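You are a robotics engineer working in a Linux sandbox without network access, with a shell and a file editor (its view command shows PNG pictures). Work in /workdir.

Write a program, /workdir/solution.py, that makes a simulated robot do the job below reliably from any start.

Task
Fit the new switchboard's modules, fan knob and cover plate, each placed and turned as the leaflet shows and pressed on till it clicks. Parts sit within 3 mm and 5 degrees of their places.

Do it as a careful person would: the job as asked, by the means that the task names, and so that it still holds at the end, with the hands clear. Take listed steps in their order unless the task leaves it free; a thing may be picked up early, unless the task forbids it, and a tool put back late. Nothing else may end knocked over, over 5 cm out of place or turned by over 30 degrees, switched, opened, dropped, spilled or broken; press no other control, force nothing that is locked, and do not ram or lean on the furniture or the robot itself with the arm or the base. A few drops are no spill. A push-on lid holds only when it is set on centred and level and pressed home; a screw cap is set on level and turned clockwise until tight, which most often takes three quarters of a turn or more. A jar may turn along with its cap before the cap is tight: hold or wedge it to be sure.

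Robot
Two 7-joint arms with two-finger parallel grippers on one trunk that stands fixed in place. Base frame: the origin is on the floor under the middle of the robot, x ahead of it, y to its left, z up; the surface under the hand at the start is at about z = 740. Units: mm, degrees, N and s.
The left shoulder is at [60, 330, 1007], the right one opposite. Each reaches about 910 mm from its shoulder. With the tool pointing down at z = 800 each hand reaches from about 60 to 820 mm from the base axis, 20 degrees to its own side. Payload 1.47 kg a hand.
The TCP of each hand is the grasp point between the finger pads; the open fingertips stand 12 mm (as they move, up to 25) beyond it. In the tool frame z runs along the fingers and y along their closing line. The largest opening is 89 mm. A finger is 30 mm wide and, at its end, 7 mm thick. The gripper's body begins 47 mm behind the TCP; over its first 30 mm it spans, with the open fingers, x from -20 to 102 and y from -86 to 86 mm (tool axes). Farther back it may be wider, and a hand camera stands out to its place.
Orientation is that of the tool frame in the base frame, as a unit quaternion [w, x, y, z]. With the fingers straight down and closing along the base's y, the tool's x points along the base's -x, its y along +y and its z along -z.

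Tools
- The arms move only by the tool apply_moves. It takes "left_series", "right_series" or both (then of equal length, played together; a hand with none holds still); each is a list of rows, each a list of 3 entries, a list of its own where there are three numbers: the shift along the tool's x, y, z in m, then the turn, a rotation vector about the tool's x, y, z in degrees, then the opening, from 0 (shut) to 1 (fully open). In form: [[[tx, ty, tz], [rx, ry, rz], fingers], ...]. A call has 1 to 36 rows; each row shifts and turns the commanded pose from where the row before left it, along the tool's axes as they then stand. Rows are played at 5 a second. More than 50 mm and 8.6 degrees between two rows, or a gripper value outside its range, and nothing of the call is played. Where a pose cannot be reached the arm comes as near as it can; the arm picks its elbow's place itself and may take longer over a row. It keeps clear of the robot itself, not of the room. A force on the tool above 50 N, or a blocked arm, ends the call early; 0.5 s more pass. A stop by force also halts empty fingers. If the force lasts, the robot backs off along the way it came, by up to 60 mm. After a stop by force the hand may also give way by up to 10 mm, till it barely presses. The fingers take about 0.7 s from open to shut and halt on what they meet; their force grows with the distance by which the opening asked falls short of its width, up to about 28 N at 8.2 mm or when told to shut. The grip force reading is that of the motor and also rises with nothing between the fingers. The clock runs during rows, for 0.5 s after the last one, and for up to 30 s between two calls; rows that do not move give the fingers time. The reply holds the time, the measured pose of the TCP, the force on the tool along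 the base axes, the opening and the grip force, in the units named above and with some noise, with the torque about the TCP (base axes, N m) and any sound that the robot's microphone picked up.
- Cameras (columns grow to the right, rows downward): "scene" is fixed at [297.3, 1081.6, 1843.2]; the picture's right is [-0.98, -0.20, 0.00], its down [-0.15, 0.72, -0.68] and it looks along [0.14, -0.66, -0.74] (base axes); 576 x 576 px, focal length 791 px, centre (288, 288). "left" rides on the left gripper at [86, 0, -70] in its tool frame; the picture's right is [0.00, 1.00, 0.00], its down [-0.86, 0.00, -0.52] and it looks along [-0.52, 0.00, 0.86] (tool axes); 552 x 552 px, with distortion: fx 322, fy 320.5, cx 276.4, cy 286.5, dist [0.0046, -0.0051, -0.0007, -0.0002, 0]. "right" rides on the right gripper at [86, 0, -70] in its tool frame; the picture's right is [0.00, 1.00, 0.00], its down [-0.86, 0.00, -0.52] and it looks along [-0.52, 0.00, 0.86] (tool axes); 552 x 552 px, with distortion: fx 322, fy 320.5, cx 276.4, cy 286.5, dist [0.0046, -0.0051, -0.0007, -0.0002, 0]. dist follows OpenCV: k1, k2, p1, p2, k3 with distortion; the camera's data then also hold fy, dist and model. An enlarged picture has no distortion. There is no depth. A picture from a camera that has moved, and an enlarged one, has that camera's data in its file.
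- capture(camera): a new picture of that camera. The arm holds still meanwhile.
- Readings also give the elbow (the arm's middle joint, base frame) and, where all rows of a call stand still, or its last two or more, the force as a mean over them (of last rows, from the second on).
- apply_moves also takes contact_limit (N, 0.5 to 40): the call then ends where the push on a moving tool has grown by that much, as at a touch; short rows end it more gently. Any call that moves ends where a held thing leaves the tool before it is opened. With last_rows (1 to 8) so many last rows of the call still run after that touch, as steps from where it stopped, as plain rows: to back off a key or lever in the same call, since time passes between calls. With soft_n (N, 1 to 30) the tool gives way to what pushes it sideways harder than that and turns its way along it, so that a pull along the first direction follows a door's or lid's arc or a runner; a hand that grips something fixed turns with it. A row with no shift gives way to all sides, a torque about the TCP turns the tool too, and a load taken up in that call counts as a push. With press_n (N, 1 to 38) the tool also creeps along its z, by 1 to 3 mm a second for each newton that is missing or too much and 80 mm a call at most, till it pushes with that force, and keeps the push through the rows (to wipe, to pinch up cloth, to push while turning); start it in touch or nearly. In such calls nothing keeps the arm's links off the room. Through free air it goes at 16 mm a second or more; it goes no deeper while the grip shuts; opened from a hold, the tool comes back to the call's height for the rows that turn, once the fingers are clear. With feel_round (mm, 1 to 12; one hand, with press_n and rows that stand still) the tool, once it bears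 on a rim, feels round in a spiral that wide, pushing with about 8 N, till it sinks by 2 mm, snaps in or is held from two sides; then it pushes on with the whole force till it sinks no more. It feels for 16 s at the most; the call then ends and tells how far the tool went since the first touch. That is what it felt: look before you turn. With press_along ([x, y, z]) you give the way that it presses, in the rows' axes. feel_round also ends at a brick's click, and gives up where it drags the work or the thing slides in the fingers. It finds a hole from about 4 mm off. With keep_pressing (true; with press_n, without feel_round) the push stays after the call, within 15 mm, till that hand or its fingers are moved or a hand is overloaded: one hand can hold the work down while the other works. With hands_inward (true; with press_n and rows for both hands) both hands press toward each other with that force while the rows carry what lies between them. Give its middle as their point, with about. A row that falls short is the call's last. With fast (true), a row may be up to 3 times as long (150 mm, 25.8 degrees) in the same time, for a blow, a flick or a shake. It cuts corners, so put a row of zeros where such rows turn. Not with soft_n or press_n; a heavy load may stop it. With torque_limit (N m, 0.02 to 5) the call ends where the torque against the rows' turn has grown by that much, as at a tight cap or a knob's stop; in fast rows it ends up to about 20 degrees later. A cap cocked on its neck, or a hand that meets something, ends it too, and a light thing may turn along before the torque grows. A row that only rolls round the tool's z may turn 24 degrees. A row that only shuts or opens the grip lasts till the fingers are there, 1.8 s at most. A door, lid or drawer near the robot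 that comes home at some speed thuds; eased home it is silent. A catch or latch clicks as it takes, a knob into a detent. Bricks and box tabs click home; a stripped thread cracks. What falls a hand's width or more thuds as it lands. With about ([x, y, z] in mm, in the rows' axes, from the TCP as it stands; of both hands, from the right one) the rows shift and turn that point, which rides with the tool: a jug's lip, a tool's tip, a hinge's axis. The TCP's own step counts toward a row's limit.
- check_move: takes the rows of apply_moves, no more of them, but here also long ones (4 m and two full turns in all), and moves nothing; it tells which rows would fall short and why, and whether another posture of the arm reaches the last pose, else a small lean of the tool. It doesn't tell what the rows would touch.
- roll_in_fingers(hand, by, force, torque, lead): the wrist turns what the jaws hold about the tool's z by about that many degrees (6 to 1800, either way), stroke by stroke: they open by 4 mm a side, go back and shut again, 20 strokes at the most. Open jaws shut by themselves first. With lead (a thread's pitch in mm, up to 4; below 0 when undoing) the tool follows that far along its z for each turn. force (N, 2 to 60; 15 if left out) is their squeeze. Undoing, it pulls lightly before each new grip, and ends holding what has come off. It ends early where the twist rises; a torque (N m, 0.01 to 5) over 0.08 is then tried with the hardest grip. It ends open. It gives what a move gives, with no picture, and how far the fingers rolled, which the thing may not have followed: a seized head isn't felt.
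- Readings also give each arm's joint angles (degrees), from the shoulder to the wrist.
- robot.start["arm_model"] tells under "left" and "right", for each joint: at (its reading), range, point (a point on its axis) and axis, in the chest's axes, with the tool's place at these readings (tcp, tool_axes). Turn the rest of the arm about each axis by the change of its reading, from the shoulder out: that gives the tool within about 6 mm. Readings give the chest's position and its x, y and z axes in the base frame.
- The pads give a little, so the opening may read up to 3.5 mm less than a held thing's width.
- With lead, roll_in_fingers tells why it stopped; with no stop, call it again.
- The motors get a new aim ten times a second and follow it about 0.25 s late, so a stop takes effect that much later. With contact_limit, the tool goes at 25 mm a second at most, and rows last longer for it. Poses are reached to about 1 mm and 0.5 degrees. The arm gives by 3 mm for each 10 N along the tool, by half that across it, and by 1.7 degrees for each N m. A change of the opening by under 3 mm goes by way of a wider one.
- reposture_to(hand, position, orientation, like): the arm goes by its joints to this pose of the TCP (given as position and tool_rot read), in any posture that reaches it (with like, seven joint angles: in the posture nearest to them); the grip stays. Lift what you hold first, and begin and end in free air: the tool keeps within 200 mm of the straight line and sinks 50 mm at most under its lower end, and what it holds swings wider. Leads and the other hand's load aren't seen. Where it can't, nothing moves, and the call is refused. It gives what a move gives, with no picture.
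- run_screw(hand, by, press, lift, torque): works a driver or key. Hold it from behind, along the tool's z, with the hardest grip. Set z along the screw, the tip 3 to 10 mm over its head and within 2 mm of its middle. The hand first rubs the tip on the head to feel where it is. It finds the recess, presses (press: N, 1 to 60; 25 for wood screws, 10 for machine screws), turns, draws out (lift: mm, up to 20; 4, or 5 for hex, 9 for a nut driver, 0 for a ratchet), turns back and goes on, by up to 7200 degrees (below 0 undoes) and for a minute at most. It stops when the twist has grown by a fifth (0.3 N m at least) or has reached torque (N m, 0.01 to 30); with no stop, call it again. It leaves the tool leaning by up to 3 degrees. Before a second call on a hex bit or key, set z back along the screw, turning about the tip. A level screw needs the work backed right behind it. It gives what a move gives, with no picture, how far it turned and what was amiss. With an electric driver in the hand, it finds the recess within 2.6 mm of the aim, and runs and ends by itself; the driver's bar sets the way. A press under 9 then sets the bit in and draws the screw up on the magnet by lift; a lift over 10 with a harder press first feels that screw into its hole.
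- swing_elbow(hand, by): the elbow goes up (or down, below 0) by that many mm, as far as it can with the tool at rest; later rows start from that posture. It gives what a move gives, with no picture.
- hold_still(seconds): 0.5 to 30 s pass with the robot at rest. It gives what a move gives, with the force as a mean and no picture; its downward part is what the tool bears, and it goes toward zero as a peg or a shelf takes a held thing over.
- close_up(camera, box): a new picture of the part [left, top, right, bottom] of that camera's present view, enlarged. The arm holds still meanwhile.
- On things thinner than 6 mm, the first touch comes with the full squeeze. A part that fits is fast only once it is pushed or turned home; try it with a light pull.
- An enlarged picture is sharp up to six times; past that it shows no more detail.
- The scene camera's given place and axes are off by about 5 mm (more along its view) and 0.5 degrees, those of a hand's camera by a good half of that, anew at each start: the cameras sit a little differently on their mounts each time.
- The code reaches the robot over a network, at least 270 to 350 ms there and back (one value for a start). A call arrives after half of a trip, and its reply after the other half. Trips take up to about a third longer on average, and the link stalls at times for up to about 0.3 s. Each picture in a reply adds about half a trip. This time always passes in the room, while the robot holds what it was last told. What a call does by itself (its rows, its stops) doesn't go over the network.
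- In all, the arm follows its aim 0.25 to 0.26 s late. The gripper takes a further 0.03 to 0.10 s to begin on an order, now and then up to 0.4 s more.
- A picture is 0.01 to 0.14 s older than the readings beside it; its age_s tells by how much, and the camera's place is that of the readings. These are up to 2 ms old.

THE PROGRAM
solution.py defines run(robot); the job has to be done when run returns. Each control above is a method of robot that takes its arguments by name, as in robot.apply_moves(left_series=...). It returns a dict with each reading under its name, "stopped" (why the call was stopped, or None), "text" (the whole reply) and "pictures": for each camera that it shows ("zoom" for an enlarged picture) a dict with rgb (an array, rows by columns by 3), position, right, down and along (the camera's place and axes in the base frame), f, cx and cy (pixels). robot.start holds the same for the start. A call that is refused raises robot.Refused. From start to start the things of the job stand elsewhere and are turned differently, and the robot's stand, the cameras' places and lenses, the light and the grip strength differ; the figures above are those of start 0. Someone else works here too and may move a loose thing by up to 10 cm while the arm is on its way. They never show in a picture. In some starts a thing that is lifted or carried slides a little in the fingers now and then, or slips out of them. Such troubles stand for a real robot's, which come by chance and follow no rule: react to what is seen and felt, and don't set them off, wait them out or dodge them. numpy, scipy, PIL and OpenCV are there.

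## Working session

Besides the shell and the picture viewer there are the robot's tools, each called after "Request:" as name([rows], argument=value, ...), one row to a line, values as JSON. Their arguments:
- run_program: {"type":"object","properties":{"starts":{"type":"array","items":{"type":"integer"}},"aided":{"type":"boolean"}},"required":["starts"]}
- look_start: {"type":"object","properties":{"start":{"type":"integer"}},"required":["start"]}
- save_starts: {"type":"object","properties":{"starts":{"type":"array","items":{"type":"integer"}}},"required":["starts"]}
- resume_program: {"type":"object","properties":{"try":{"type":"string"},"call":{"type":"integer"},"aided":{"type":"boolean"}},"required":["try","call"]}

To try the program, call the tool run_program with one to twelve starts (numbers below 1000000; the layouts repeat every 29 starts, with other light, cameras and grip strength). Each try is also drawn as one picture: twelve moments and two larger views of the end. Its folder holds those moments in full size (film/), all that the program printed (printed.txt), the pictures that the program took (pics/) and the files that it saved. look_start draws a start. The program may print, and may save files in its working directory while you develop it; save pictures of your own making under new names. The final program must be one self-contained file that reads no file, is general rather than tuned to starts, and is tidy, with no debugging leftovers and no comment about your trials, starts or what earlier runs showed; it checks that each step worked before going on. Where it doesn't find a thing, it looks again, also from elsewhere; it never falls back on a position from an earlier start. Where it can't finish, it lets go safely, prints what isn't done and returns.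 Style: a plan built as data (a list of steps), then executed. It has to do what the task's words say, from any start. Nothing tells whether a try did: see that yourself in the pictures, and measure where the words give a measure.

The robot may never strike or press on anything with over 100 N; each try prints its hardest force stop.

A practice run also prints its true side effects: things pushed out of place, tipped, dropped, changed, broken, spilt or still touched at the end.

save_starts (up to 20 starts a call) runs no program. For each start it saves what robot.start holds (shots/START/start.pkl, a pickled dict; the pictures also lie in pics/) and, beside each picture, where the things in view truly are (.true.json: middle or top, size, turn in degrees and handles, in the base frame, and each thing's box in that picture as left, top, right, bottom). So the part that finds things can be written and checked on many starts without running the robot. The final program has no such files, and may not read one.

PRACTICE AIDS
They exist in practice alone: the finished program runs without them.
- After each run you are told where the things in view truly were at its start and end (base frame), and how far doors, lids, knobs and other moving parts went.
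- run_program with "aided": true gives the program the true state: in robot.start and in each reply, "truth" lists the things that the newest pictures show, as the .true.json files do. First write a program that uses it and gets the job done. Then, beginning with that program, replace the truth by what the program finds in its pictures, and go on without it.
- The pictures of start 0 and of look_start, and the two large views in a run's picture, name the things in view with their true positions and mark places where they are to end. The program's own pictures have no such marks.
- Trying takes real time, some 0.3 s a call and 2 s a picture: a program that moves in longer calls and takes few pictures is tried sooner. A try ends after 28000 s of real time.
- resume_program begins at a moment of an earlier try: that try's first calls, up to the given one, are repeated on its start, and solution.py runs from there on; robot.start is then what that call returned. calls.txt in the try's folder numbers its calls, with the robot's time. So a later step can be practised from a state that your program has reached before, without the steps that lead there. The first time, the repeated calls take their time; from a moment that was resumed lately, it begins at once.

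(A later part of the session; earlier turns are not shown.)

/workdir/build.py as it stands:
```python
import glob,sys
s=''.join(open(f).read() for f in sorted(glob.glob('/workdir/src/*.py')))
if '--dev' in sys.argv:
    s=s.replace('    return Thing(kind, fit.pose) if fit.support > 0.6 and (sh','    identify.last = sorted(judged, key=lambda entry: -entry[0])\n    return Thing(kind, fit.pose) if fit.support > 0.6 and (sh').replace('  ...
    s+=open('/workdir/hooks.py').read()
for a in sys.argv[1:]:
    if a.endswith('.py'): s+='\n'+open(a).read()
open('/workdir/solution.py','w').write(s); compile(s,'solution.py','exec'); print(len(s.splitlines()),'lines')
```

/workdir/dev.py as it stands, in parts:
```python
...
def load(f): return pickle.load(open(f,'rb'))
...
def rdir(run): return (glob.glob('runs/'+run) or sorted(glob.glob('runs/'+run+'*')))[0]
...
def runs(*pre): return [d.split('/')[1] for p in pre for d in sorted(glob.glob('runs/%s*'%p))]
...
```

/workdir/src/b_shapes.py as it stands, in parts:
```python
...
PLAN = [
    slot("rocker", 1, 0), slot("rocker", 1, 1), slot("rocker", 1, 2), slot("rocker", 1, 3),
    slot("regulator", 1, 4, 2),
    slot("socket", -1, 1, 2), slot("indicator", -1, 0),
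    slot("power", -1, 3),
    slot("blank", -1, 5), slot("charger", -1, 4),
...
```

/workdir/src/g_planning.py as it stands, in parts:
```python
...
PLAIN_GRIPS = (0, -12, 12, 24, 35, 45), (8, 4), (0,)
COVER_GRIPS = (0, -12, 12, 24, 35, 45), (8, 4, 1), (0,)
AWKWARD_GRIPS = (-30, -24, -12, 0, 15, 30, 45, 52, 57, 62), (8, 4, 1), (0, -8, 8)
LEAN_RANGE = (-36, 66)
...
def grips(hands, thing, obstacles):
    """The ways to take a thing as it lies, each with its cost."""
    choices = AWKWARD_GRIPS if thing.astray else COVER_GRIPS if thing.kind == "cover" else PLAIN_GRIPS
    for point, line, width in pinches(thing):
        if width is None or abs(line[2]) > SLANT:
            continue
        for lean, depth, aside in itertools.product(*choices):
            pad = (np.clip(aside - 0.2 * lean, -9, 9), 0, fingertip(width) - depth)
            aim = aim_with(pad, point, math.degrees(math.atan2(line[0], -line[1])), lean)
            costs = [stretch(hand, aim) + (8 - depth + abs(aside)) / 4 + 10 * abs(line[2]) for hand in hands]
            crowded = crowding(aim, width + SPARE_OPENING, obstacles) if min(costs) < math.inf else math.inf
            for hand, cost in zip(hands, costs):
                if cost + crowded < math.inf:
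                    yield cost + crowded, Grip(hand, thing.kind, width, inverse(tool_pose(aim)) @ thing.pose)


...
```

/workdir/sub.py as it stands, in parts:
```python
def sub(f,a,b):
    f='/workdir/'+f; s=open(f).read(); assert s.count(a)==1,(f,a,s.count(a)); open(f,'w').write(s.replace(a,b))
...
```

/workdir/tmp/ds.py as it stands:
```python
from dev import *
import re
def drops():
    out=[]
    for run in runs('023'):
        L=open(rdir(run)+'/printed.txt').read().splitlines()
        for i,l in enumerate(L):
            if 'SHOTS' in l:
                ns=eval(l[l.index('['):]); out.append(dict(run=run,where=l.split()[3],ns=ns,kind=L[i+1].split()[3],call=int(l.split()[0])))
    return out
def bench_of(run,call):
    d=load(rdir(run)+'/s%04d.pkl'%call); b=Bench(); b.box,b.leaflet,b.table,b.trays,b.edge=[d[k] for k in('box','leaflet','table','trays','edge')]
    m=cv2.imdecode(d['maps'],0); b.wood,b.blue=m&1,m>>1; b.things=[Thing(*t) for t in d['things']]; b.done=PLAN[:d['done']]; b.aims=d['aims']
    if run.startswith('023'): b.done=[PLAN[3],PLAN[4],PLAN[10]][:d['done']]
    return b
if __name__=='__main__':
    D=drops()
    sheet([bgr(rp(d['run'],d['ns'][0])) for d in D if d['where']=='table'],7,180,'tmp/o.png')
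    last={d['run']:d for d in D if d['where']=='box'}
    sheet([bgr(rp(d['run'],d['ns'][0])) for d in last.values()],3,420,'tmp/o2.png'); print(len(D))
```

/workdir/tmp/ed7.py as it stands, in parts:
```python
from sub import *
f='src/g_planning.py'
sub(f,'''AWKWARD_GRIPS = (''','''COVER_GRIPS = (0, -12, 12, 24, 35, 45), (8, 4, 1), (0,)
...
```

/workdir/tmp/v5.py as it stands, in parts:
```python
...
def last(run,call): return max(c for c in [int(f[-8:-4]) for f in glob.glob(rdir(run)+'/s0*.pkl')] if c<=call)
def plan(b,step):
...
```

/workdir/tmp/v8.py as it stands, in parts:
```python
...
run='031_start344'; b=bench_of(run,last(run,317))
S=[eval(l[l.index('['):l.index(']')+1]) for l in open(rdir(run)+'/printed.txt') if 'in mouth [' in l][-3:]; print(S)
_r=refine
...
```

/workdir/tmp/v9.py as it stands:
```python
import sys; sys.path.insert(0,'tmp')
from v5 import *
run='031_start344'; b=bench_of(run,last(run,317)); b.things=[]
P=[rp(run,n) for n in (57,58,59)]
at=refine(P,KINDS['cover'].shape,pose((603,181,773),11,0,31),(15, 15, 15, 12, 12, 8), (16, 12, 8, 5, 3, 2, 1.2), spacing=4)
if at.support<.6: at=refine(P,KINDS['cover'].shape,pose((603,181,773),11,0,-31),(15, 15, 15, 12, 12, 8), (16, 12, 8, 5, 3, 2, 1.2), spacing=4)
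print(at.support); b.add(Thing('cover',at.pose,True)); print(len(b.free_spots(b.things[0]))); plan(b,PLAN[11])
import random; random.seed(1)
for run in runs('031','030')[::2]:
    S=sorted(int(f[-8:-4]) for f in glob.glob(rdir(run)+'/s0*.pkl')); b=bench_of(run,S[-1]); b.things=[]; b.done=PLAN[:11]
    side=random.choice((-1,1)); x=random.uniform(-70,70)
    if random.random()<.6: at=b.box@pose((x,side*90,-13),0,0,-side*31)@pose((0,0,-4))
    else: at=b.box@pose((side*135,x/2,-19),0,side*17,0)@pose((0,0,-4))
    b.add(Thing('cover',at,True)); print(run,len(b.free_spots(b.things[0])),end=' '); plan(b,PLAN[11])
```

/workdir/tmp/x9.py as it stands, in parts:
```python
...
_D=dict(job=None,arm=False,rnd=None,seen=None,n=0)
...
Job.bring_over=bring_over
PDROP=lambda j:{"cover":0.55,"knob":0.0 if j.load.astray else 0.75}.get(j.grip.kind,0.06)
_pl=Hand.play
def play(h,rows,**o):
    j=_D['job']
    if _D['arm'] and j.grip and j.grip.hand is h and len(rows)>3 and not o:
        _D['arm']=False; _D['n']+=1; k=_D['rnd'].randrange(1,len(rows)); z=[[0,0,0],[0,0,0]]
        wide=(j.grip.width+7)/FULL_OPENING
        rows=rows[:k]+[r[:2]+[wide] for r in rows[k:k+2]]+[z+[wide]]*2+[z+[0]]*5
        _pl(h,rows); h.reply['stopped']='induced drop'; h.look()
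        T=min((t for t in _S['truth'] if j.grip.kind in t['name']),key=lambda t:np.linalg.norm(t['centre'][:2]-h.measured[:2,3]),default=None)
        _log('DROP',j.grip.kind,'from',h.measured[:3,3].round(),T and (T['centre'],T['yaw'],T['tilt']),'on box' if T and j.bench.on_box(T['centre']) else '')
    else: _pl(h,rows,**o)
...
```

```bash
cd /workdir && cat > tmp/ed8.py <<'E'
from sub import *
f='src/g_planning.py'
sub(f,'(8, 4, 1), (0,)\n','(8, 4, 2.5, 1), (0,)\n')
sub(f,'(8 - depth + abs(aside)) / 4 + 10','(2 - depth / 4) ** 2 + abs(aside) / 4 + 10')
E
./py tmp/ed8.py; ./py tmp/v9.py | grep "w23" | cut -c1-100 | head -8; cat > tmp/v10.py <<'E'
import sys; sys.path.insert(0,'tmp')
from v5 import *
import io,contextlib
for run in runs('027','030'):
    L=[l for l in open(rdir(run)+'/printed.txt') if ' plan cover' in l]
    if not L: continue
    b=bench_of(run,last(run,int(L[0].split()[0])))
    with contextlib.redirect_stdout(io.StringIO()) as o: plan(b,PLAN[11])
    print(run,re.sub(r'\s+',' ',L[0][L[0].index('pick'):L[0].index('seat')+8] if 'seat' in L[0] else L[0]),'||',re.sub(r'\s+',' ',o.getvalue().split('\n',1)[1]))
E
./py tmp/v10.py
```

```text
   cov l w23 [464. 304. 768. -90.   0.]>[655.  91. 822.  10.   0.] t0 5s
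   cov l w23 [699. 150. 798. -90.  15.]>[492. 104. 768. -90.  -2.] t0
   cov l w23 [492. 110. 769. -90.  12.]>[693.  14. 823. -90.  12.] t0 4s
   cov l w23 [492.  26. 770. -90.  12.]>[692.   7. 824. -88.  12.] t0 5s
   cov l w23 [688. 332. 768.  90.   0.]>[578.  57. 824. -89.   0.] t0 5s
   cov l w23 [519. 498. 770.  60.  12.]>[731. 103. 826.   4.  12.] t0 4s
   cov r w23 [ 608. -180.  799.   89.   15.]>[ 604. -344.  772.  -90.   -2.] t0
   cov r w23 [ 604. -340.  772.  -90.    0.]>[614. -42. 822.  89.   0.] t0 6s
027_start232 pick [518. 429. 774. 18. -0.] place [586. 72. 818. -91. -0.] seat d8  ||  cov l w23 [518. 429. 774. 18. -0.]>[586. 72. 818. -91. -0.] t0 1s 
027_start235 pick [563. 419. 775. 64. -0.] place [615. 76. 817. -92. -0.] seat d8  ||  cov l w23 [563. 419. 775. 64. -0.]>[615. 76. 817. -92. -0.] t0 1s 
027_start238 pick [558. 390. 775. -32. 0.] place [606. 111. 818. -4. -0.] seat d8  ||  cov l w23 [558. 390. 775. -32. 0.]>[606. 111. 818. -4. -0.] t0 1s 
027_start239 pick [698. 413. 775. 46. 0.] place [680. 80. 818. 3. -1.] seat d8  ||  cov l w23 [698. 413. 775. 46. 0.]>[680. 80. 818. 3. -1.] t0 1s 
027_start240 pick [526. 428. 777. -10. -0.] place [630. 115. 822. -90. -1.] seat d4  ||  cov l w23 [526. 428. 779. -10. -0.]>[630. 115. 823. -90. -1.] t0 0s 
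027_start242 pick [601. 444. 775. 7. -0.] place [640. 107. 818. -90. -0.] seat d8  ||  cov l w23 [601. 444. 775. 7. -0.]>[640. 107. 818. -90. -0.] t0 1s 
027_start244 pick [616. 394. 776. 79. -0.] place [639. 17. 821. -87. -3.] seat d4  ||  cov l w23 [616. 394. 776. 79. -0.]>[639. 17. 821. -87. -3.] t0 1s 
027_start246 pick [654. 338. 775. 25. -0.] place [630. 66. 818. -90. 0.] seat d8  ||  cov l w23 [654. 338. 775. 25. -0.]>[630. 66. 818. -90. 0.] t0 1s 
027_start248 pick [580. 524. 775. -18. 0.] place [611. 153. 818. 18. 0.] seat d8  ||  cov l w23 [580. 524. 775. -18. 0.]>[611. 153. 818. 18. 0.] t0 1s 
027_start249 pick [629. 451. 774. -72. -0.] place [668. 66. 818. -96. 0.] seat d8  ||  cov l w23 [629. 451. 774. -72. -0.]>[668. 66. 818. -96. 0.] t0 1s 
027_start250 pick [533. 541. 776. 28. -0.] place [644. 161. 819. -90. -0.] seat d8  ||  cov l w23 [533. 541. 776. 28. -0.]>[644. 161. 819. -90. -0.] t0 1s 
027_start251 pick [652. 308. 774. -6. 0.] place [672. 16. 818. -90. -0.] seat d8  ||  cov l w23 [652. 308. 774. -6. 0.]>[672. 16. 818. -90. -0.] t0 1s 
030_start303 pick [597. 356. 774. 8. -0.] place [692. 14. 818. -88. 0.] seat d8  ||  cov l w23 [597. 356. 774. 8. -0.]>[692. 14. 818. -88. 0.] t0 1s 
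030_start305 pick [587. 432. 775. 38. 0.] place [690. 71. 817. -88. -0.] seat d8  ||  cov l w23 [587. 432. 775. 38. 0.]>[690. 71. 817. -88. -0.] t0 1s 
030_start309 pick [652. 307. 775. -6. -0.] place [672. 15. 817. -90. -0.] seat d8  ||  cov l w23 [652. 307. 775. -6. -0.]>[672. 15. 817. -90. -0.] t0 1s 
030_start311 pick [647. 393. 775. -3. -0.] place [692. 12. 818. 90. -0.] seat d8  ||  cov l w23 [647. 393. 775. -3. -0.]>[693. 11. 818. -90. -0.] t0 1s 
030_start313 pick [556. 576. 774. -53. -0.] place [510. 127. 818. 9. 0.] seat d8  ||  cov l w23 [556. 576. 774. -53. -0.]>[510. 127. 818. 9. 0.] t0 1s 
030_start316 pick [571. 252. 778. -7. 12.] place [665. -36. 822. -88. 12.] seat d4  ||  cov l w23 [571. 252. 778. -7. 12.]>[665. -36. 822. -88. 12.] t0 1s 
030_start321 pick [626. 371. 775. 12. -0.] place [683. 54. 818. -89. 0.] seat d8  ||  cov l w23 [626. 371. 775. 12. -0.]>[683. 54. 818. -89. 0.] t0 1s 
030_start326 pick [698. 413. 775. 46. -0.] place [680. 80. 819. 3. -0.] seat d8  ||  cov l w23 [698. 413. 775. 46. -0.]>[680. 80. 819. 3. -0.] t0 1s 
030_start336 pick [629. 451. 775. -72. 0.] place [668. 65. 818. -96. 1.] seat d8  ||  cov l w23 [629. 451. 775. -72. 0.]>[668. 65. 818. -96. 1.] t0 1s 
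```

```bash
cd /workdir && sed -i 's|(2 - depth / 4) \*\* 2|(2 - depth / 4) ** 3|' src/g_planning.py && ./py tmp/v10.py | grep "240\|244\|316"; export OMP_NUM_THREADS=1; (./py tmp/p4.py 1 8 knob | cut -c1-200 & ./py tmp/p4.py 2 10 rocker socket | cut -c1-200; wait)
```

```text
027_start240 pick [526. 428. 777. -10. -0.] place [630. 115. 822. -90. -1.] seat d4  ||  cov l w23 [526. 428. 777. -10. -0.]>[630. 115. 822. -90. -1.] t0 0s 
027_start244 pick [616. 394. 776. 79. -0.] place [639. 17. 821. -87. -3.] seat d4  ||  cov l w23 [616. 394. 776. 79. -0.]>[639. 17. 821. -87. -3.] t0 1s 
030_start316 pick [571. 252. 778. -7. 12.] place [665. -36. 822. -88. 12.] seat d4  ||  cov l w23 [571. 252. 778. -7. 12.]>[665. -36. 822. -88. 12.] t0 1s 
Traceback (most recent call last):
  File "/workdir/tmp/p4.py", line 20, in <module>
    spots=[s for s in b.free_spots(None) if np.linalg.norm(s[:2]-b.box[:2,3])<330 and s[0]<800]
                      ~~~~~~~~~~~~^^^^^^
  File "<string>", line 839, in free_spots
AttributeError: 'NoneType' object has no attribute 'kind'
Traceback (most recent call last):
  File "/workdir/tmp/p4.py", line 20, in <module>
    spots=[s for s in b.free_spots(None) if np.linalg.norm(s[:2]-b.box[:2,3])<330 and s[0]<800]
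                      ~~~~~~~~~~~~^^^^^^
  File "<string>", line 839, in free_spots
AttributeError: 'NoneType' object has no attribute 'kind'
```

```bash
cd /workdir && sed -i "s/b.free_spots(None)/b.free_spots(Thing('knob',pose()))/" tmp/p4.py; export OMP_NUM_THREADS=1; (./py tmp/p4.py 1 8 knob | cut -c1-200 & ./py tmp/p4.py 2 10 rocker socket | cut -c1-200; wait)
```

```text
OK   027_start235 rocker (86, 0) [ 576. -172.]  | l w44 L52>-34 t0 | l w44 L0>0 t0 3s
OK   027_start242 socket (180, 0) [436.  80.]  | l w38 L62>-31 t86 | l w44 L-29>56 t0 | l w44 L0>0 t0 7s
OK   027_start244 rocker (180, 0) [ 688. -284.]  | r w18 L62>-35 t83 | r w21 L-24>58 t0 | l w44 L0>0 t0 7s
OK   027_start242 socket (0, -83) [772. 360.]  | l w44 L52>-31 t0 | l w44 L0>0 t0 3s
OK   030_start311 rocker (0, 83) [520. 164.]  | r w21 L52>-31 t0 | r w44 L24>24 t0 3s
OK   030_start311 socket (0, 83) [ 660. -256.]  | r w44 L-24>59 t0 | l w44 L0>0 t0 3s
OK   027_start251 rocker (0, -83) [464. 248.]  | l w21 L52>-31 t0 | l w44 L12>12 t0 3s
OK   030_start300 socket (0, -83) [464. 276.]  | l w44 L52>-31 t0 | l w44 L0>0 t0 3s
OK   027_start242 rocker (-86, 0) [ 576. -116.]  | l w44 L57>-29 t0 | l w44 L0>0 t0 4s
OK   027_start250 socket (-86, 0) [604. -60.]  | r w44 L-11>57 t16 | l w44 L0>0 t0 4s
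OK   027_start240 knob (180, 0) [772. 332.]  | l w26 L45>-29 t105 | l w26 L45>-22 t18 | l w26 L0>0 t0 11s
OK   027_start239 knob (0, -83) [ 716. -172.]  | r w26 L62>-20 t0 | l w26 L0>0 t0 4s
OK   030_start300 knob (-86, 0) [ 548. -172.]  | r w26 L-11>55 t18 | l w26 L0>0 t0 8s
OK   030_start300 knob (0, -83) [464. 248.]  | l w26 L0>64 t18 | l w26 L0>0 t0 7s
OK   027_start232 knob (180, 0) [716. 276.]  | l w26 L45>-29 t105 | l w26 L57>-10 t18 | l w26 L0>0 t0 19s
OK   027_start246 knob (180, 0) [ 576. -228.]  | r w26 L44>-29 t105 | r w26 L62>-24 t0 | l w26 L0>0 t0 19s
OK   027_start232 knob (86, 0) [ 548. -228.]  | r w26 L62>-24 t0 | l w26 L0>0 t0 5s
OK   027_start232 knob (0, -83) [744. 360.]  | l w26 L62>-20 t0 | l w26 L0>0 t0 4s
```

```bash
cd /workdir && python3 - <<'E'
s=open('tmp/x9.py').read()
s=s.replace("PDROP=lambda j:{\"cover\":0.55,\"knob\":0.0 if j.load.astray else 0.75}.get(j.grip.kind,0.06)","_N=Counter()\nPDROP=lambda j:0 if j.load.astray else {'cover':0.85*(_N['cover']<1),'knob':0.8*(_N['knob']<1)}.get(j.grip.kind,0.05)")
s=s.replace("_D['n']+=1; k=_D['rnd'].randrange(1,len(rows))","_D['n']+=1; _N[j.grip.kind]+=1; k=_D['rnd'].randrange(len(rows)//2 if j.grip.kind=='cover' else 1,len(rows))")
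open('tmp/x10.py','w').write(s)
E
python3 build.py --dev tmp/x10.py; python3 -m pyflakes solution.py 2>/dev/null | head
```

```text
1915 lines
```

Request:
run_program(starts=[365,366,368,371,374,376,379,381,384,387,392,396], aided=true)

```text
start 365: the program ran to its end; ended at 867 s after 424 calls; force stops 0; side effects: none; picture: runs/032_start365/film.png
truly, at the start (base frame, mm): grid box middle [667.0, 65.0, 767.0], turned -96.0 degrees; rocker module middle [487.0, 111.0, 756.0], turned 61.0 degrees; rocker module middle [620.0, -277.0, 760.0], turned 75.0 degrees; rocker module middle [772.0, -432.0, 756.0], turned -178.0 degrees; rocker module middle [483.0, -222.0, 756.0], turned -12.0 degrees; regulator module middle [740.0, -214.0, 764.0], turned -116.0 degrees; indicator module middle [588.0, -461.0, 756.0], turned -159.0 degrees; socket module middle [776.0, -317.0, 759.0], turned -90.0 degrees; power module middle [673.0, -410.0, 756.0], turned 29.0 degrees; charger module middle [642.0, -124.0, 759.0], turned 85.0 degrees; blank module middle [843.0, -417.0, 755.0], turned 149.0 degrees; fan knob middle [508.0, -315.0, 747.0], turned 95.0 degrees; cover plate middle [630.0, 451.0, 756.0], turned -72.0 degrees; cover tray middle [660.0, 388.0, 746.0], turned -90.0 degrees; module tray middle [665.0, -240.0, 745.0], turned -90.0 degrees
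truly, at the end (base frame, mm): grid box middle [667.0, 65.0, 767.0], turned -96.0 degrees; rocker module middle [708.0, 118.0, 790.0], turned -96.0 degrees; rocker module middle [701.0, 51.0, 790.0], turned -96.0 degrees; rocker module middle [703.0, 73.0, 790.0], turned -96.0 degrees; rocker module middle [705.0, 95.0, 790.0], turned -96.0 degrees; regulator module middle [697.0, 17.0, 794.0], turned -96.0 degrees; indicator module middle [639.0, 125.0, 790.0], turned -96.0 degrees; socket module middle [635.0, 91.0, 789.0], turned -96.0 degrees; power module middle [632.0, 58.0, 790.0], turned -96.0 degrees; charger module middle [630.0, 35.0, 789.0], turned 84.0 degrees; blank module middle [628.0, 13.0, 789.0], turned -96.0 degrees; fan knob middle [697.0, 17.0, 811.0], turned -96.0 degrees; cover plate middle [667.0, 65.0, 798.0], turned -96.0 degrees; cover tray middle [660.0, 388.0, 746.0], turned -90.0 degrees
...............................................................................................................................................................................................................................................................................................................................................................................................................................................................................
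.......................................................................................................................................................................................................................................................................................................................................................................................................................................................................................................................................................................................................................................................................................................................................................................................................................................................................................................................................................................................................................................
.......................................................................................................................................................................................................................................................................................................................................................................................................................................................................................................................................................................................................................................................................................................................................................................................................................................................................................................................................................................................................................................
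real 1461 s, cpu 191 s, 72 pictures

start 366: the program ran to its end; ended at 1267 s after 616 calls; force stops 0; side effects: none; picture: runs/032_start366/film.png
truly, at the start (base frame, mm): grid box middle [644.0, 161.0, 767.0], turned -90.0 degrees; rocker module middle [524.0, -361.0, 756.0], turned -43.0 degrees; rocker module middle [685.0, -181.0, 760.0], turned 15.0 degrees; rocker module middle [532.0, -178.0, 760.0], turned 152.0 degrees; rocker module middle [460.0, 36.0, 756.0], turned -16.0 degrees; regulator module middle [704.0, -74.0, 764.0], turned -47.0 degrees; indicator module middle [416.0, -67.0, 756.0], turned -169.0 degrees; socket module middle [547.0, -48.0, 759.0], turned -173.0 degrees; power module middle [782.0, -269.0, 751.0], turned -167.0 degrees; charger module middle [789.0, -138.0, 755.0], turned 104.0 degrees; blank module middle [738.0, -347.0, 755.0], turned -140.0 degrees; fan knob middle [810.0, -216.0, 747.0], turned 96.0 degrees; cover plate middle [533.0, 541.0, 756.0], turned 28.0 degrees; cover tray middle [569.0, 516.0, 746.0], turned -65.0 degrees
truly, at the end (base frame, mm): grid box middle [644.0, 161.0, 767.0], turned -90.0 degrees; rocker module middle [679.0, 172.0, 790.0], turned -90.0 degrees; rocker module middle [679.0, 150.0, 790.0], turned -90.0 degrees; rocker module middle [679.0, 195.0, 790.0], turned -90.0 degrees; rocker module middle [679.0, 217.0, 790.0], turned -90.0 degrees; regulator module middle [678.0, 116.0, 794.0], turned -90.0 degrees; indicator module middle [610.0, 217.0, 790.0], turned 90.0 degrees; socket module middle [609.0, 184.0, 789.0], turned -90.0 degrees; power module middle [609.0, 150.0, 790.0], turned -90.0 degrees; charger module middle [610.0, 127.0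, 789.0], turned -90.0 degrees; blank module middle [609.0, 105.0, 789.0], turned -90.0 degrees; fan knob middle [678.0, 116.0, 811.0], turned -91.0 degrees; cover plate middle [644.0, 161.0, 798.0], turned 90.0 degrees; cover tray middle [559.0, 540.0, 746.0], turned -66.0 degrees
..............................................................................................................................................................................................................................................................................................................................................................................................................................................................................
.......................................................................................................................................................................................................................................................................................................................................................................................................................................................................................................................................................................................................................................................................................................................................................................................................................................................................................................................................................................................................................................
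.......................................................................................................................................................................................................................................................................................................................................................................................................................................................................................................................................................................................................................................................................................................................................................................................................................................................................................................................................................................................................................................
real 1992 s, cpu 310 s, 122 pictures

start 368: the program ran to its end; ended at 955 s after 450 calls; force stops 0; side effects: none; picture: runs/032_start368/film.png
truly, at the start (base frame, mm): grid box middle [683.0, 118.0, 767.0], turned -2.0 degrees; rocker module middle [679.0, -57.0, 756.0], turned -134.0 degrees; rocker module middle [486.0, -348.0, 756.0], turned 94.0 degrees; rocker module middle [489.0, -146.0, 756.0], turned 55.0 degrees; rocker module middle [594.0, -36.0, 756.0], turned -20.0 degrees; regulator module middle [619.0, -150.0, 764.0], turned 163.0 degrees; indicator module middle [847.0, -416.0, 756.0], turned 128.0 degrees; socket module middle [723.0, -268.0, 759.0], turned 65.0 degrees; power module middle [838.0, -252.0, 756.0], turned 144.0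 degrees; charger module middle [710.0, -157.0, 759.0], turned -23.0 degrees; blank module middle [721.0, -426.0, 755.0], turned 154.0 degrees; fan knob middle [519.0, -17.0, 747.0], turned 7.0 degrees; cover plate middle [595.0, 446.0, 756.0], turned 151.0 degrees; module tray middle [665.0, -240.0, 745.0], turned -90.0 degrees; cover tray middle [646.0, 397.0, 746.0], turned -97.0 degrees
truly, at the end (base frame, mm): grid box middle [683.0, 118.0, 767.0], turned -2.0 degrees; rocker module middle [695.0, 152.0, 790.0], turned -2.0 degrees; rocker module middle [673.0, 153.0, 790.0], turned -2.0 degrees; rocker module middle [650.0, 153.0, 790.0], turned -2.0 degrees; rocker module middle [628.0, 154.0, 790.0], turned -2.0 degrees; regulator module middle [729.0, 151.0, 794.0], turned -2.0 degrees; indicator module middle [626.0, 85.0, 790.0], turned 178.0 degrees; socket module middle [659.0, 84.0, 789.0], turned -1.0 degrees; power module middle [693.0, 83.0, 790.0], turned -2.0 degrees; charger module middle [716.0, 82.0, 789.0], turned -1.0 degrees; blank module middle [738.0, 82.0, 789.0], turned 179.0 degrees; fan knob middle [729.0, 151.0, 811.0], turned -2.0 degrees; cover plate middle [683.0, 118.0, 798.0], turned 178.0 degrees; cover tray middle [646.0, 397.0, 746.0], turned -97.0 degrees
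...............................................................................................................................................................................................................................................................................................................................................................................................................................................................................
.......................................................................................................................................................................................................................................................................................................................................................................................................................................................................................................................................................................................................................................................................................................................................................................................................................................................................................................................................................................................................................................
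.......................................................................................................................................................................................................................................................................................................................................................................................................................................................................................................................................................................................................................................................................................................................................................................................................................................................................................................................................................................................................................................
real 1602 s, cpu 200 s, 70 pictures

start 371: the program ran to its end; ended at 760 s after 387 calls; force stops 0; side effects: none; picture: runs/032_start371/film.png
truly, at the start (base frame, mm): grid box middle [510.0, 127.0, 767.0], turned 9.0 degrees; rocker module middle [496.0, -89.0, 760.0], turned -91.0 degrees; rocker module middle [384.0, -63.0, 756.0], turned -37.0 degrees; rocker module middle [740.0, -128.0, 756.0], turned 20.0 degrees; rocker module middle [600.0, -357.0, 756.0], turned -179.0 degrees; regulator module middle [669.0, -50.0, 764.0], turned -94.0 degrees; indicator module middle [565.0, -120.0, 760.0], turned -172.0 degrees; socket module middle [563.0, -196.0, 759.0], turned 168.0 degrees; power module middle [522.0, -354.0, 756.0], turned 75.0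 degrees; charger module middle [444.0, -309.0, 755.0], turned -2.0 degrees; blank module middle [385.0, -234.0, 755.0], turned 55.0 degrees; fan knob middle [640.0, -131.0, 751.0], turned 45.0 degrees; cover plate middle [556.0, 576.0, 756.0], turned -53.0 degrees; module tray middle [585.0, -140.0, 745.0], turned -90.0 degrees
truly, at the end (base frame, mm): grid box middle [510.0, 127.0, 767.0], turned 9.0 degrees; rocker module middle [472.0, 155.0, 790.0], turned 9.0 degrees; rocker module middle [449.0, 152.0, 791.0], turned 9.0 degrees; rocker module middle [516.0, 163.0, 790.0], turned 9.0 degrees; rocker module middle [494.0, 159.0, 790.0], turned 9.0 degrees; regulator module middle [550.0, 168.0, 794.0], turned 9.0 degrees; indicator module middle [460.0, 84.0, 790.0], turned -171.0 degrees; socket module middle [494.0, 89.0, 789.0], turned 9.0 degrees; power module middle [527.0, 94.0, 790.0], turned 9.0 degrees; charger module middle [549.0, 98.0, 789.0], turned 9.0 degrees; blank module middle [571.0, 102.0, 789.0], turned 9.0 degrees; fan knob middle [550.0, 168.0, 811.0], turned 8.0 degrees; cover plate middle [510.0, 127.0, 798.0], turned 9.0 degrees; cover tray middle [570.0, 517.0, 746.0], turned -69.0 degrees
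...............................................................................................................................................................................................................................................................................................................................................................................................................................................................................
.......................................................................................................................................................................................................................................................................................................................................................................................................................................................................................................................................................................................................................................................................................................................................................................................................................................................................................................................................................................................................................................
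.......................................................................................................................................................................................................................................................................................................................................................................................................................................................................................................................................................................................................................................................................................................................................................................................................................................................................................................................................................................................................................................
real 1262 s, cpu 137 s, 68 pictures

start 374: the program ran to its end; ended at 1254 s after 580 calls; force stops 0; side effects: none; picture: runs/032_start374/film.png
truly, at the start (base frame, mm): grid box middle [665.0, -38.0, 767.0], turned 92.0 degrees; rocker module middle [790.0, -299.0, 756.0], turned -8.0 degrees; rocker module middle [427.0, -109.0, 756.0], turned 134.0 degrees; rocker module middle [437.0, -173.0, 756.0], turned 130.0 degrees; rocker module middle [628.0, -311.0, 760.0], turned -5.0 degrees; regulator module middle [699.0, -250.0, 764.0], turned -94.0 degrees; indicator module middle [520.0, -540.0, 756.0], turned 85.0 degrees; socket module middle [616.0, -421.0, 759.0], turned -160.0 degrees; power module middle [477.0, -20.0, 756.0], turned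 8.0 degrees; charger module middle [510.0, -368.0, 759.0], turned -90.0 degrees; blank module middle [791.0, -425.0, 755.0], turned 106.0 degrees; fan knob middle [447.0, -320.0, 747.0], turned 36.0 degrees; cover plate middle [574.0, 252.0, 755.0], turned 173.0 degrees; module tray middle [615.0, -340.0, 745.0], turned -90.0 degrees
truly, at the end (base frame, mm): grid box middle [665.0, -38.0, 767.0], turned 92.0 degrees; rocker module middle [630.0, -28.0, 790.0], turned 92.0 degrees; rocker module middle [632.0, -73.0, 790.0], turned 92.0 degrees; rocker module middle [631.0, -51.0, 790.0], turned 92.0 degrees; rocker module middle [633.0, -96.0, 790.0], turned 92.0 degrees; regulator module middle [629.0, 6.0, 794.0], turned 92.0 degrees; indicator module middle [702.0, -93.0, 790.0], turned -88.0 degrees; socket module middle [700.0, -60.0, 789.0], turned 92.0 degrees; power module middle [699.0, -26.0, 790.0], turned 92.0 degrees; charger module middle [699.0, -3.0, 789.0], turned 92.0 degrees; blank module middle [698.0, 19.0, 789.0], turned 92.0 degrees; fan knob middle [629.0, 6.0, 811.0], turned 91.0 degrees; cover plate middle [665.0, -38.0, 798.0], turned -88.0 degrees; module tray middle [615.0, -340.0, 745.0], turned -90.0 degrees; cover tray middle [615.0, 302.0, 746.0], turned -85.0 degrees
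..............................................................................................................................................................................................................................................................................................................................................................................................................................................................................
.......................................................................................................................................................................................................................................................................................................................................................................................................................................................................................................................................................................................................................................................................................................................................................................................................................................................................................................................................................................................................................................
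.......................................................................................................................................................................................................................................................................................................................................................................................................................................................................................................................................................................................................................................................................................................................................................................................................................................................................................................................................................................................................................................
real 1966 s, cpu 281 s, 109 pictures

start 376: the program ran to its end; ended at 830 s after 444 calls; force stops 0; side effects: none; picture: runs/032_start376/film.png
truly, at the start (base frame, mm): grid box middle [478.0, 115.0, 767.0], turned 84.0 degrees; rocker module middle [467.0, -198.0, 760.0], turned -112.0 degrees; rocker module middle [581.0, -107.0, 760.0], turned -71.0 degrees; rocker module middle [390.0, -135.0, 756.0], turned -96.0 degrees; rocker module middle [713.0, 53.0, 756.0], turned 59.0 degrees; regulator module middle [582.0, -263.0, 764.0], turned 18.0 degrees; indicator module middle [748.0, -338.0, 756.0], turned 53.0 degrees; socket module middle [506.0, -133.0, 759.0], turned 24.0 degrees; power module middle [738.0, -144.0, 756.0], turned 9.0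 degrees; charger module middle [655.0, -209.0, 759.0], turned -172.0 degrees; blank module middle [444.0, -368.0, 755.0], turned -172.0 degrees; fan knob middle [533.0, -364.0, 747.0], turned 54.0 degrees; cover plate middle [602.0, 502.0, 756.0], turned 128.0 degrees; module tray middle [565.0, -190.0, 745.0], turned -90.0 degrees; cover tray middle [528.0, 443.0, 746.0], turned -97.0 degrees
truly, at the end (base frame, mm): grid box middle [478.0, 115.0, 767.0], turned 84.0 degrees; rocker module middle [443.0, 108.0, 790.0], turned 84.0 degrees; rocker module middle [438.0, 63.0, 790.0], turned 84.0 degrees; rocker module middle [441.0, 85.0, 790.0], turned 84.0 degrees; rocker module middle [445.0, 130.0, 790.0], turned 84.0 degrees; regulator module middle [448.0, 164.0, 794.0], turned 84.0 degrees; indicator module middle [507.0, 56.0, 790.0], turned 84.0 degrees; socket module middle [510.0, 89.0, 789.0], turned 85.0 degrees; power module middle [514.0, 123.0, 790.0], turned 84.0 degrees; charger module middle [516.0, 146.0, 789.0], turned -96.0 degrees; blank module middle [519.0, 168.0, 789.0], turned -96.0 degrees; fan knob middle [448.0, 164.0, 811.0], turned 84.0 degrees; cover plate middle [478.0, 115.0, 798.0], turned 84.0 degrees; cover tray middle [528.0, 443.0, 746.0], turned -97.0 degrees; module tray middle [565.0, -190.0, 745.0], turned -90.0 degrees
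...............................................................................................................................................................................................................................................................................................................................................................................................................................................................................
.......................................................................................................................................................................................................................................................................................................................................................................................................................................................................................................................................................................................................................................................................................................................................................................................................................................................................................................................................................................................................................................
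.......................................................................................................................................................................................................................................................................................................................................................................................................................................................................................................................................................................................................................................................................................................................................................................................................................................................................................................................................................................................................................................
real 1436 s, cpu 161 s, 83 pictures

start 379: the program ran to its end; ended at 1288 s after 587 calls; force stops 0; side effects: none; picture: runs/032_start379/film.png
truly, at the start (base frame, mm): grid box middle [683.0, 54.0, 767.0], turned -89.0 degrees; rocker module middle [771.0, -259.0, 760.0], turned -155.0 degrees; rocker module middle [629.0, -428.0, 756.0], turned -176.0 degrees; rocker module middle [566.0, -197.0, 760.0], turned 33.0 degrees; rocker module middle [698.0, -141.0, 760.0], turned -19.0 degrees; regulator module middle [841.0, -260.0, 760.0], turned 133.0 degrees; indicator module middle [600.0, -338.0, 760.0], turned 65.0 degrees; socket module middle [723.0, -428.0, 755.0], turned -108.0 degrees; power module middle [527.0, -44.0, 756.0], turned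 81.0 degrees; charger module middle [822.0, -197.0, 755.0], turned 91.0 degrees; blank module middle [484.0, -238.0, 755.0], turned 67.0 degrees; fan knob middle [480.0, -111.0, 747.0], turned -93.0 degrees; cover plate middle [626.0, 370.0, 756.0], turned -168.0 degrees
truly, at the end (base frame, mm): grid box middle [683.0, 54.0, 767.0], turned -89.0 degrees; rocker module middle [718.0, 43.0, 790.0], turned -89.0 degrees; rocker module middle [717.0, 88.0, 790.0], turned -89.0 degrees; rocker module middle [718.0, 66.0, 790.0], turned -89.0 degrees; rocker module middle [717.0, 111.0, 790.0], turned -89.0 degrees; regulator module middle [719.0, 10.0, 794.0], turned -89.0 degrees; indicator module middle [648.0, 109.0, 790.0], turned 91.0 degrees; socket module middle [648.0, 76.0, 789.0], turned -89.0 degrees; power module middle [650.0, 42.0, 790.0], turned -89.0 degrees; charger module middle [650.0, 19.0, 789.0], turned 91.0 degrees; blank module middle [651.0, -3.0, 789.0], turned 91.0 degrees; fan knob middle [719.0, 10.0, 811.0], turned -89.0 degrees; cover plate middle [683.0, 54.0, 798.0], turned -88.0 degrees; cover tray middle [686.0, 392.0, 746.0], turned -89.0 degrees
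..............................................................................................................................................................................................................................................................................................................................................................................................................................................................................
.......................................................................................................................................................................................................................................................................................................................................................................................................................................................................................................................................................................................................................................................................................................................................................................................................................................................................................................................................................................................................................................
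.......................................................................................................................................................................................................................................................................................................................................................................................................................................................................................................................................................................................................................................................................................................................................................................................................................................................................................................................................................................................................................................
real 2100 s, cpu 320 s, 117 pictures

start 381: the program ran to its end; ended at 1114 s after 515 calls; force stops 0; side effects: regulator knob on the floor; picture: runs/032_start381/film.png
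truly, at the start (base frame, mm): grid box middle [733.0, 103.0, 767.0], turned -175.0 degrees; rocker module middle [726.0, -69.0, 756.0], turned -12.0 degrees; rocker module middle [889.0, -282.0, 756.0], turned 126.0 degrees; rocker module middle [607.0, -152.0, 760.0], turned 25.0 degrees; rocker module middle [775.0, -253.0, 760.0], turned -178.0 degrees; regulator module middle [757.0, -328.0, 764.0], turned -83.0 degrees; indicator module middle [772.0, -424.0, 756.0], turned 55.0 degrees; socket module middle [682.0, -468.0, 755.0], turned -75.0 degrees; power module middle [741.0, -155.0, 760.0], turned -78.0 degrees; charger module middle [531.0, -198.0, 755.0], turned 169.0 degrees; blank module middle [565.0, -439.0, 755.0], turned -85.0 degrees; fan knob middle [538.0, -297.0, 747.0], turned 17.0 degrees; cover plate middle [675.0, 444.0, 756.0], turned 93.0 degrees; module tray middle [715.0, -240.0, 745.0], turned -90.0 degrees
truly, at the end (base frame, mm): grid box middle [734.0, 103.0, 767.0], turned -175.0 degrees; rocker module middle [748.0, 69.0, 790.0], turned -175.0 degrees; rocker module middle [725.0, 67.0, 790.0], turned -175.0 degrees; rocker module middle [770.0, 71.0, 790.0], turned -175.0 degrees; rocker module middle [792.0, 73.0, 790.0], turned -175.0 degrees; regulator module middle [691.0, 65.0, 794.0], turned -175.0 degrees; indicator module middle [787.0, 142.0, 790.0], turned -175.0 degrees; socket module middle [753.0, 139.0, 789.0], turned -176.0 degrees; power module middle [720.0, 136.0, 790.0], turned -175.0 degrees; charger module middle [697.0, 134.0, 789.0], turned -175.0 degrees; blank module middle [675.0, 133.0, 789.0], turned 5.0 degrees; fan knob middle [448.0, -218.0, 7.0], turned -171.0 degrees; cover plate middle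 [675.0, 444.0, 756.0], turned 93.0 degrees; cover tray middle [694.0, 384.0, 746.0], turned -109.0 degrees
...............................................................................................................................................................................................................................................................................................................................................................................................................................................................................
.......................................................................................................................................................................................................................................................................................................................................................................................................................................................................................................................................................................................................................................................................................................................................................................................................................................................................................................................................................................................................................................
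.......................................................................................................................................................................................................................................................................................................................................................................................................................................................................................................................................................................................................................................................................................................................................................................................................................................................................................................................................................................................................................................
real 1798 s, cpu 297 s, 89 pictures

start 384: the program ran to its end; ended at 863 s after 408 calls; force stops 0; side effects: none; picture: runs/032_start384/film.png
truly, at the start (base frame, mm): grid box middle [679.0, 80.0, 767.0], turned -177.0 degrees; rocker module middle [541.0, -200.0, 756.0], turned 82.0 degrees; rocker module middle [792.0, -453.0, 756.0], turned 156.0 degrees; rocker module middle [691.0, -464.0, 756.0], turned -112.0 degrees; rocker module middle [715.0, -75.0, 756.0], turned -153.0 degrees; regulator module middle [705.0, -149.0, 764.0], turned 24.0 degrees; indicator module middle [700.0, -333.0, 760.0], turned 0.0 degrees; socket module middle [819.0, -339.0, 759.0], turned 17.0 degrees; power module middle [616.0, -214.0, 760.0], turned 34.0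 degrees; charger module middle [542.0, -128.0, 755.0], turned -34.0 degrees; blank module middle [795.0, -253.0, 759.0], turned 150.0 degrees; fan knob middle [579.0, -409.0, 747.0], turned 128.0 degrees; cover plate middle [697.0, 413.0, 756.0], turned 46.0 degrees; cover tray middle [686.0, 373.0, 746.0], turned -115.0 degrees
truly, at the end (base frame, mm): grid box middle [679.0, 80.0, 767.0], turned -177.0 degrees; rocker module middle [737.0, 48.0, 790.0], turned -177.0 degrees; rocker module middle [692.0, 46.0, 790.0], turned -177.0 degrees; rocker module middle [715.0, 47.0, 790.0], turned -177.0 degrees; rocker module middle [670.0, 45.0, 790.0], turned -177.0 degrees; regulator module middle [636.0, 43.0, 794.0], turned -176.0 degrees; indicator module middle [733.0, 118.0, 790.0], turned 4.0 degrees; socket module middle [700.0, 116.0, 789.0], turned -177.0 degrees; power module middle [666.0, 114.0, 790.0], turned -177.0 degrees; charger module middle [644.0, 113.0, 789.0], turned 3.0 degrees; blank module middle [621.0, 112.0, 789.0], turned -177.0 degrees; fan knob middle [636.0, 43.0, 811.0], turned -177.0 degrees; cover plate middle [679.0, 80.0, 798.0], turned -177.0 degrees; cover tray middle [686.0, 373.0, 746.0], turned -115.0 degrees
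truly, parts that move: pink mailer right inner wall turns from 90 (shut) to 0 (open) degrees: 0 at the start, 0 to 0 on the way, 0 at the end
...............................................................................................................................................................................................................................................................................................................................................................................................................................................................................
.......................................................................................................................................................................................................................................................................................................................................................................................................................................................................................................................................................................................................................................................................................................................................................................................................................................................................................................................................................................................................................................
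.......................................................................................................................................................................................................................................................................................................................................................................................................................................................................................................................................................................................................................................................................................................................................................................................................................................................................................................................................................................................................................................
real 1456 s, cpu 180 s, 74 pictures

start 387: the program ran to its end; ended at 887 s after 421 calls; force stops 0; side effects: none; picture: runs/032_start387/film.png
truly, at the start (base frame, mm): grid box middle [640.0, 106.0, 767.0], turned -90.0 degrees; rocker module middle [583.0, -381.0, 756.0], turned -25.0 degrees; rocker module middle [718.0, -221.0, 760.0], turned -170.0 degrees; rocker module middle [796.0, -274.0, 756.0], turned 68.0 degrees; rocker module middle [610.0, -281.0, 760.0], turned 72.0 degrees; regulator module middle [689.0, -91.0, 764.0], turned 72.0 degrees; indicator module middle [444.0, -241.0, 756.0], turned 78.0 degrees; socket module middle [652.0, -388.0, 755.0], turned 53.0 degrees; power module middle [483.0, 28.0, 756.0], turned 25.0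 degrees; charger module middle [537.0, -253.0, 759.0], turned 10.0 degrees; blank module middle [449.0, -177.0, 755.0], turned -14.0 degrees; fan knob middle [493.0, 162.0, 747.0], turned 55.0 degrees; cover plate middle [602.0, 444.0, 756.0], turned 7.0 degrees; module tray middle [615.0, -190.0, 745.0], turned -90.0 degrees; cover tray middle [643.0, 436.0, 746.0], turned -101.0 degrees
truly, at the end (base frame, mm): grid box middle [640.0, 107.0, 767.0], turned -90.0 degrees; rocker module middle [675.0, 163.0, 790.0], turned -90.0 degrees; rocker module middle [675.0, 140.0, 790.0], turned -90.0 degrees; rocker module middle [675.0, 95.0, 790.0], turned -90.0 degrees; rocker module middle [675.0, 118.0, 790.0], turned -90.0 degrees; regulator module middle [674.0, 61.0, 794.0], turned -90.0 degrees; indicator module middle [606.0, 163.0, 790.0], turned 90.0 degrees; socket module middle [606.0, 129.0, 789.0], turned -90.0 degrees; power module middle [606.0, 95.0, 790.0], turned -90.0 degrees; charger module middle [606.0, 73.0, 789.0], turned 90.0 degrees; blank module middle [606.0, 50.0, 789.0], turned -90.0 degrees; fan knob middle [674.0, 61.0, 811.0], turned -91.0 degrees; cover plate middle [640.0, 107.0, 798.0], turned -90.0 degrees; cover tray middle [643.0, 436.0, 746.0], turned -101.0 degrees
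...............................................................................................................................................................................................................................................................................................................................................................................................................................................................................
.......................................................................................................................................................................................................................................................................................................................................................................................................................................................................................................................................................................................................................................................................................................................................................................................................................................................................................................................................................................................................................................
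.......................................................................................................................................................................................................................................................................................................................................................................................................................................................................................................................................................................................................................................................................................................................................................................................................................................................................................................................................................................................................................................
real 1424 s, cpu 155 s, 76 pictures

start 392: the program ran to its end; ended at 1060 s after 504 calls; force stops 0; side effects: none; picture: runs/032_start392/film.png
truly, at the start (base frame, mm): grid box middle [690.0, 71.0, 767.0], turned -88.0 degrees; rocker module middle [486.0, -179.0, 756.0], turned -53.0 degrees; rocker module middle [508.0, -443.0, 756.0], turned 13.0 degrees; rocker module middle [526.0, -6.0, 756.0], turned 44.0 degrees; rocker module middle [608.0, -435.0, 756.0], turned -58.0 degrees; regulator module middle [837.0, -229.0, 760.0], turned -122.0 degrees; indicator module middle [772.0, -253.0, 760.0], turned -11.0 degrees; socket module middle [486.0, -315.0, 755.0], turned -60.0 degrees; power module middle [698.0, -148.0, 760.0], turned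 31.0 degrees; charger module middle [695.0, -308.0, 759.0], turned 56.0 degrees; blank module middle [745.0, -438.0, 755.0], turned -159.0 degrees; fan knob middle [861.0, -400.0, 747.0], turned -70.0 degrees; cover plate middle [588.0, 432.0, 756.0], turned 38.0 degrees; cover tray middle [637.0, 400.0, 746.0], turned -82.0 degrees
truly, at the end (base frame, mm): grid box middle [691.0, 71.0, 767.0], turned -88.0 degrees; rocker module middle [724.0, 128.0, 790.0], turned -88.0 degrees; rocker module middle [726.0, 60.0, 790.0], turned -88.0 degrees; rocker module middle [724.0, 105.0, 790.0], turned -88.0 degrees; rocker module middle [725.0, 83.0, 790.0], turned -88.0 degrees; regulator module middle [726.0, 27.0, 794.0], turned -88.0 degrees; indicator module middle [655.0, 126.0, 790.0], turned 92.0 degrees; socket module middle [655.0, 92.0, 789.0], turned -88.0 degrees; power module middle [657.0, 58.0, 790.0], turned -88.0 degrees; charger module middle [657.0, 36.0, 789.0], turned 92.0 degrees; blank module middle [658.0, 13.0, 789.0], turned -88.0 degrees; fan knob middle [726.0, 27.0, 811.0], turned -89.0 degrees; cover plate middle [691.0, 71.0, 798.0], turned -88.0 degrees; cover tray middle [637.0, 401.0, 746.0], turned -82.0 degrees
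...............................................................................................................................................................................................................................................................................................................................................................................................................................................................................
.......................................................................................................................................................................................................................................................................................................................................................................................................................................................................................................................................................................................................................................................................................................................................................................................................................................................................................................................................................................................................................................
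.......................................................................................................................................................................................................................................................................................................................................................................................................................................................................................................................................................................................................................................................................................................................................................................................................................................................................................................................................................................................................................................
real 1769 s, cpu 197 s, 73 pictures

start 396: the program ran to its end; ended at 978 s after 486 calls; force stops 0; side effects: none; picture: runs/032_start396/film.png
truly, at the start (base frame, mm): grid box middle [673.0, 16.0, 767.0], turned -90.0 degrees; rocker module middle [821.0, -148.0, 756.0], turned -152.0 degrees; rocker module middle [687.0, -383.0, 760.0], turned -141.0 degrees; rocker module middle [483.0, -207.0, 756.0], turned -139.0 degrees; rocker module middle [816.0, -54.0, 756.0], turned -31.0 degrees; regulator module middle [759.0, -240.0, 764.0], turned -59.0 degrees; indicator module middle [581.0, -526.0, 756.0], turned 140.0 degrees; socket module middle [720.0, -499.0, 755.0], turned -20.0 degrees; power module middle [654.0, -210.0, 760.0], turned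 129.0 degrees; charger module middle [513.0, -25.0, 755.0], turned -142.0 degrees; blank module middle [481.0, -448.0, 755.0], turned -18.0 degrees; fan knob middle [520.0, -102.0, 747.0], turned 63.0 degrees; cover plate middle [652.0, 307.0, 756.0], turned 174.0 degrees
truly, at the end (base frame, mm): grid box middle [673.0, 16.0, 767.0], turned -90.0 degrees; rocker module middle [708.0, 50.0, 790.0], turned -90.0 degrees; rocker module middle [708.0, 27.0, 790.0], turned -90.0 degrees; rocker module middle [708.0, 72.0, 790.0], turned -90.0 degrees; rocker module middle [708.0, 5.0, 790.0], turned -90.0 degrees; regulator module middle [707.0, -29.0, 794.0], turned -90.0 degrees; indicator module middle [639.0, 72.0, 790.0], turned -90.0 degrees; socket module middle [639.0, 38.0, 789.0], turned -91.0 degrees; power module middle [639.0, 5.0, 790.0], turned -90.0 degrees; charger module middle [639.0, -18.0, 789.0], turned 90.0 degrees; blank module middle [639.0, -40.0, 789.0], turned 90.0 degrees; fan knob middle [707.0, -29.0, 811.0], turned -89.0 degrees; cover plate middle [673.0, 16.0, 798.0], turned 90.0 degrees; cover tray middle [665.0, 341.0, 746.0], turned -79.0 degrees; module tray middle [665.0, -290.0, 745.0], turned -90.0 degrees
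...............................................................................................................................................................................................................................................................................................................................................................................................................................................................................
.......................................................................................................................................................................................................................................................................................................................................................................................................................................................................................................................................................................................................................................................................................................................................................................................................................................................................................................................................................................................................................................
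.......................................................................................................................................................................................................................................................................................................................................................................................................................................................................................................................................................................................................................................................................................................................................................................................................................................................................................................................................................................................................................................
real 1561 s, cpu 170 s, 85 pictures
```

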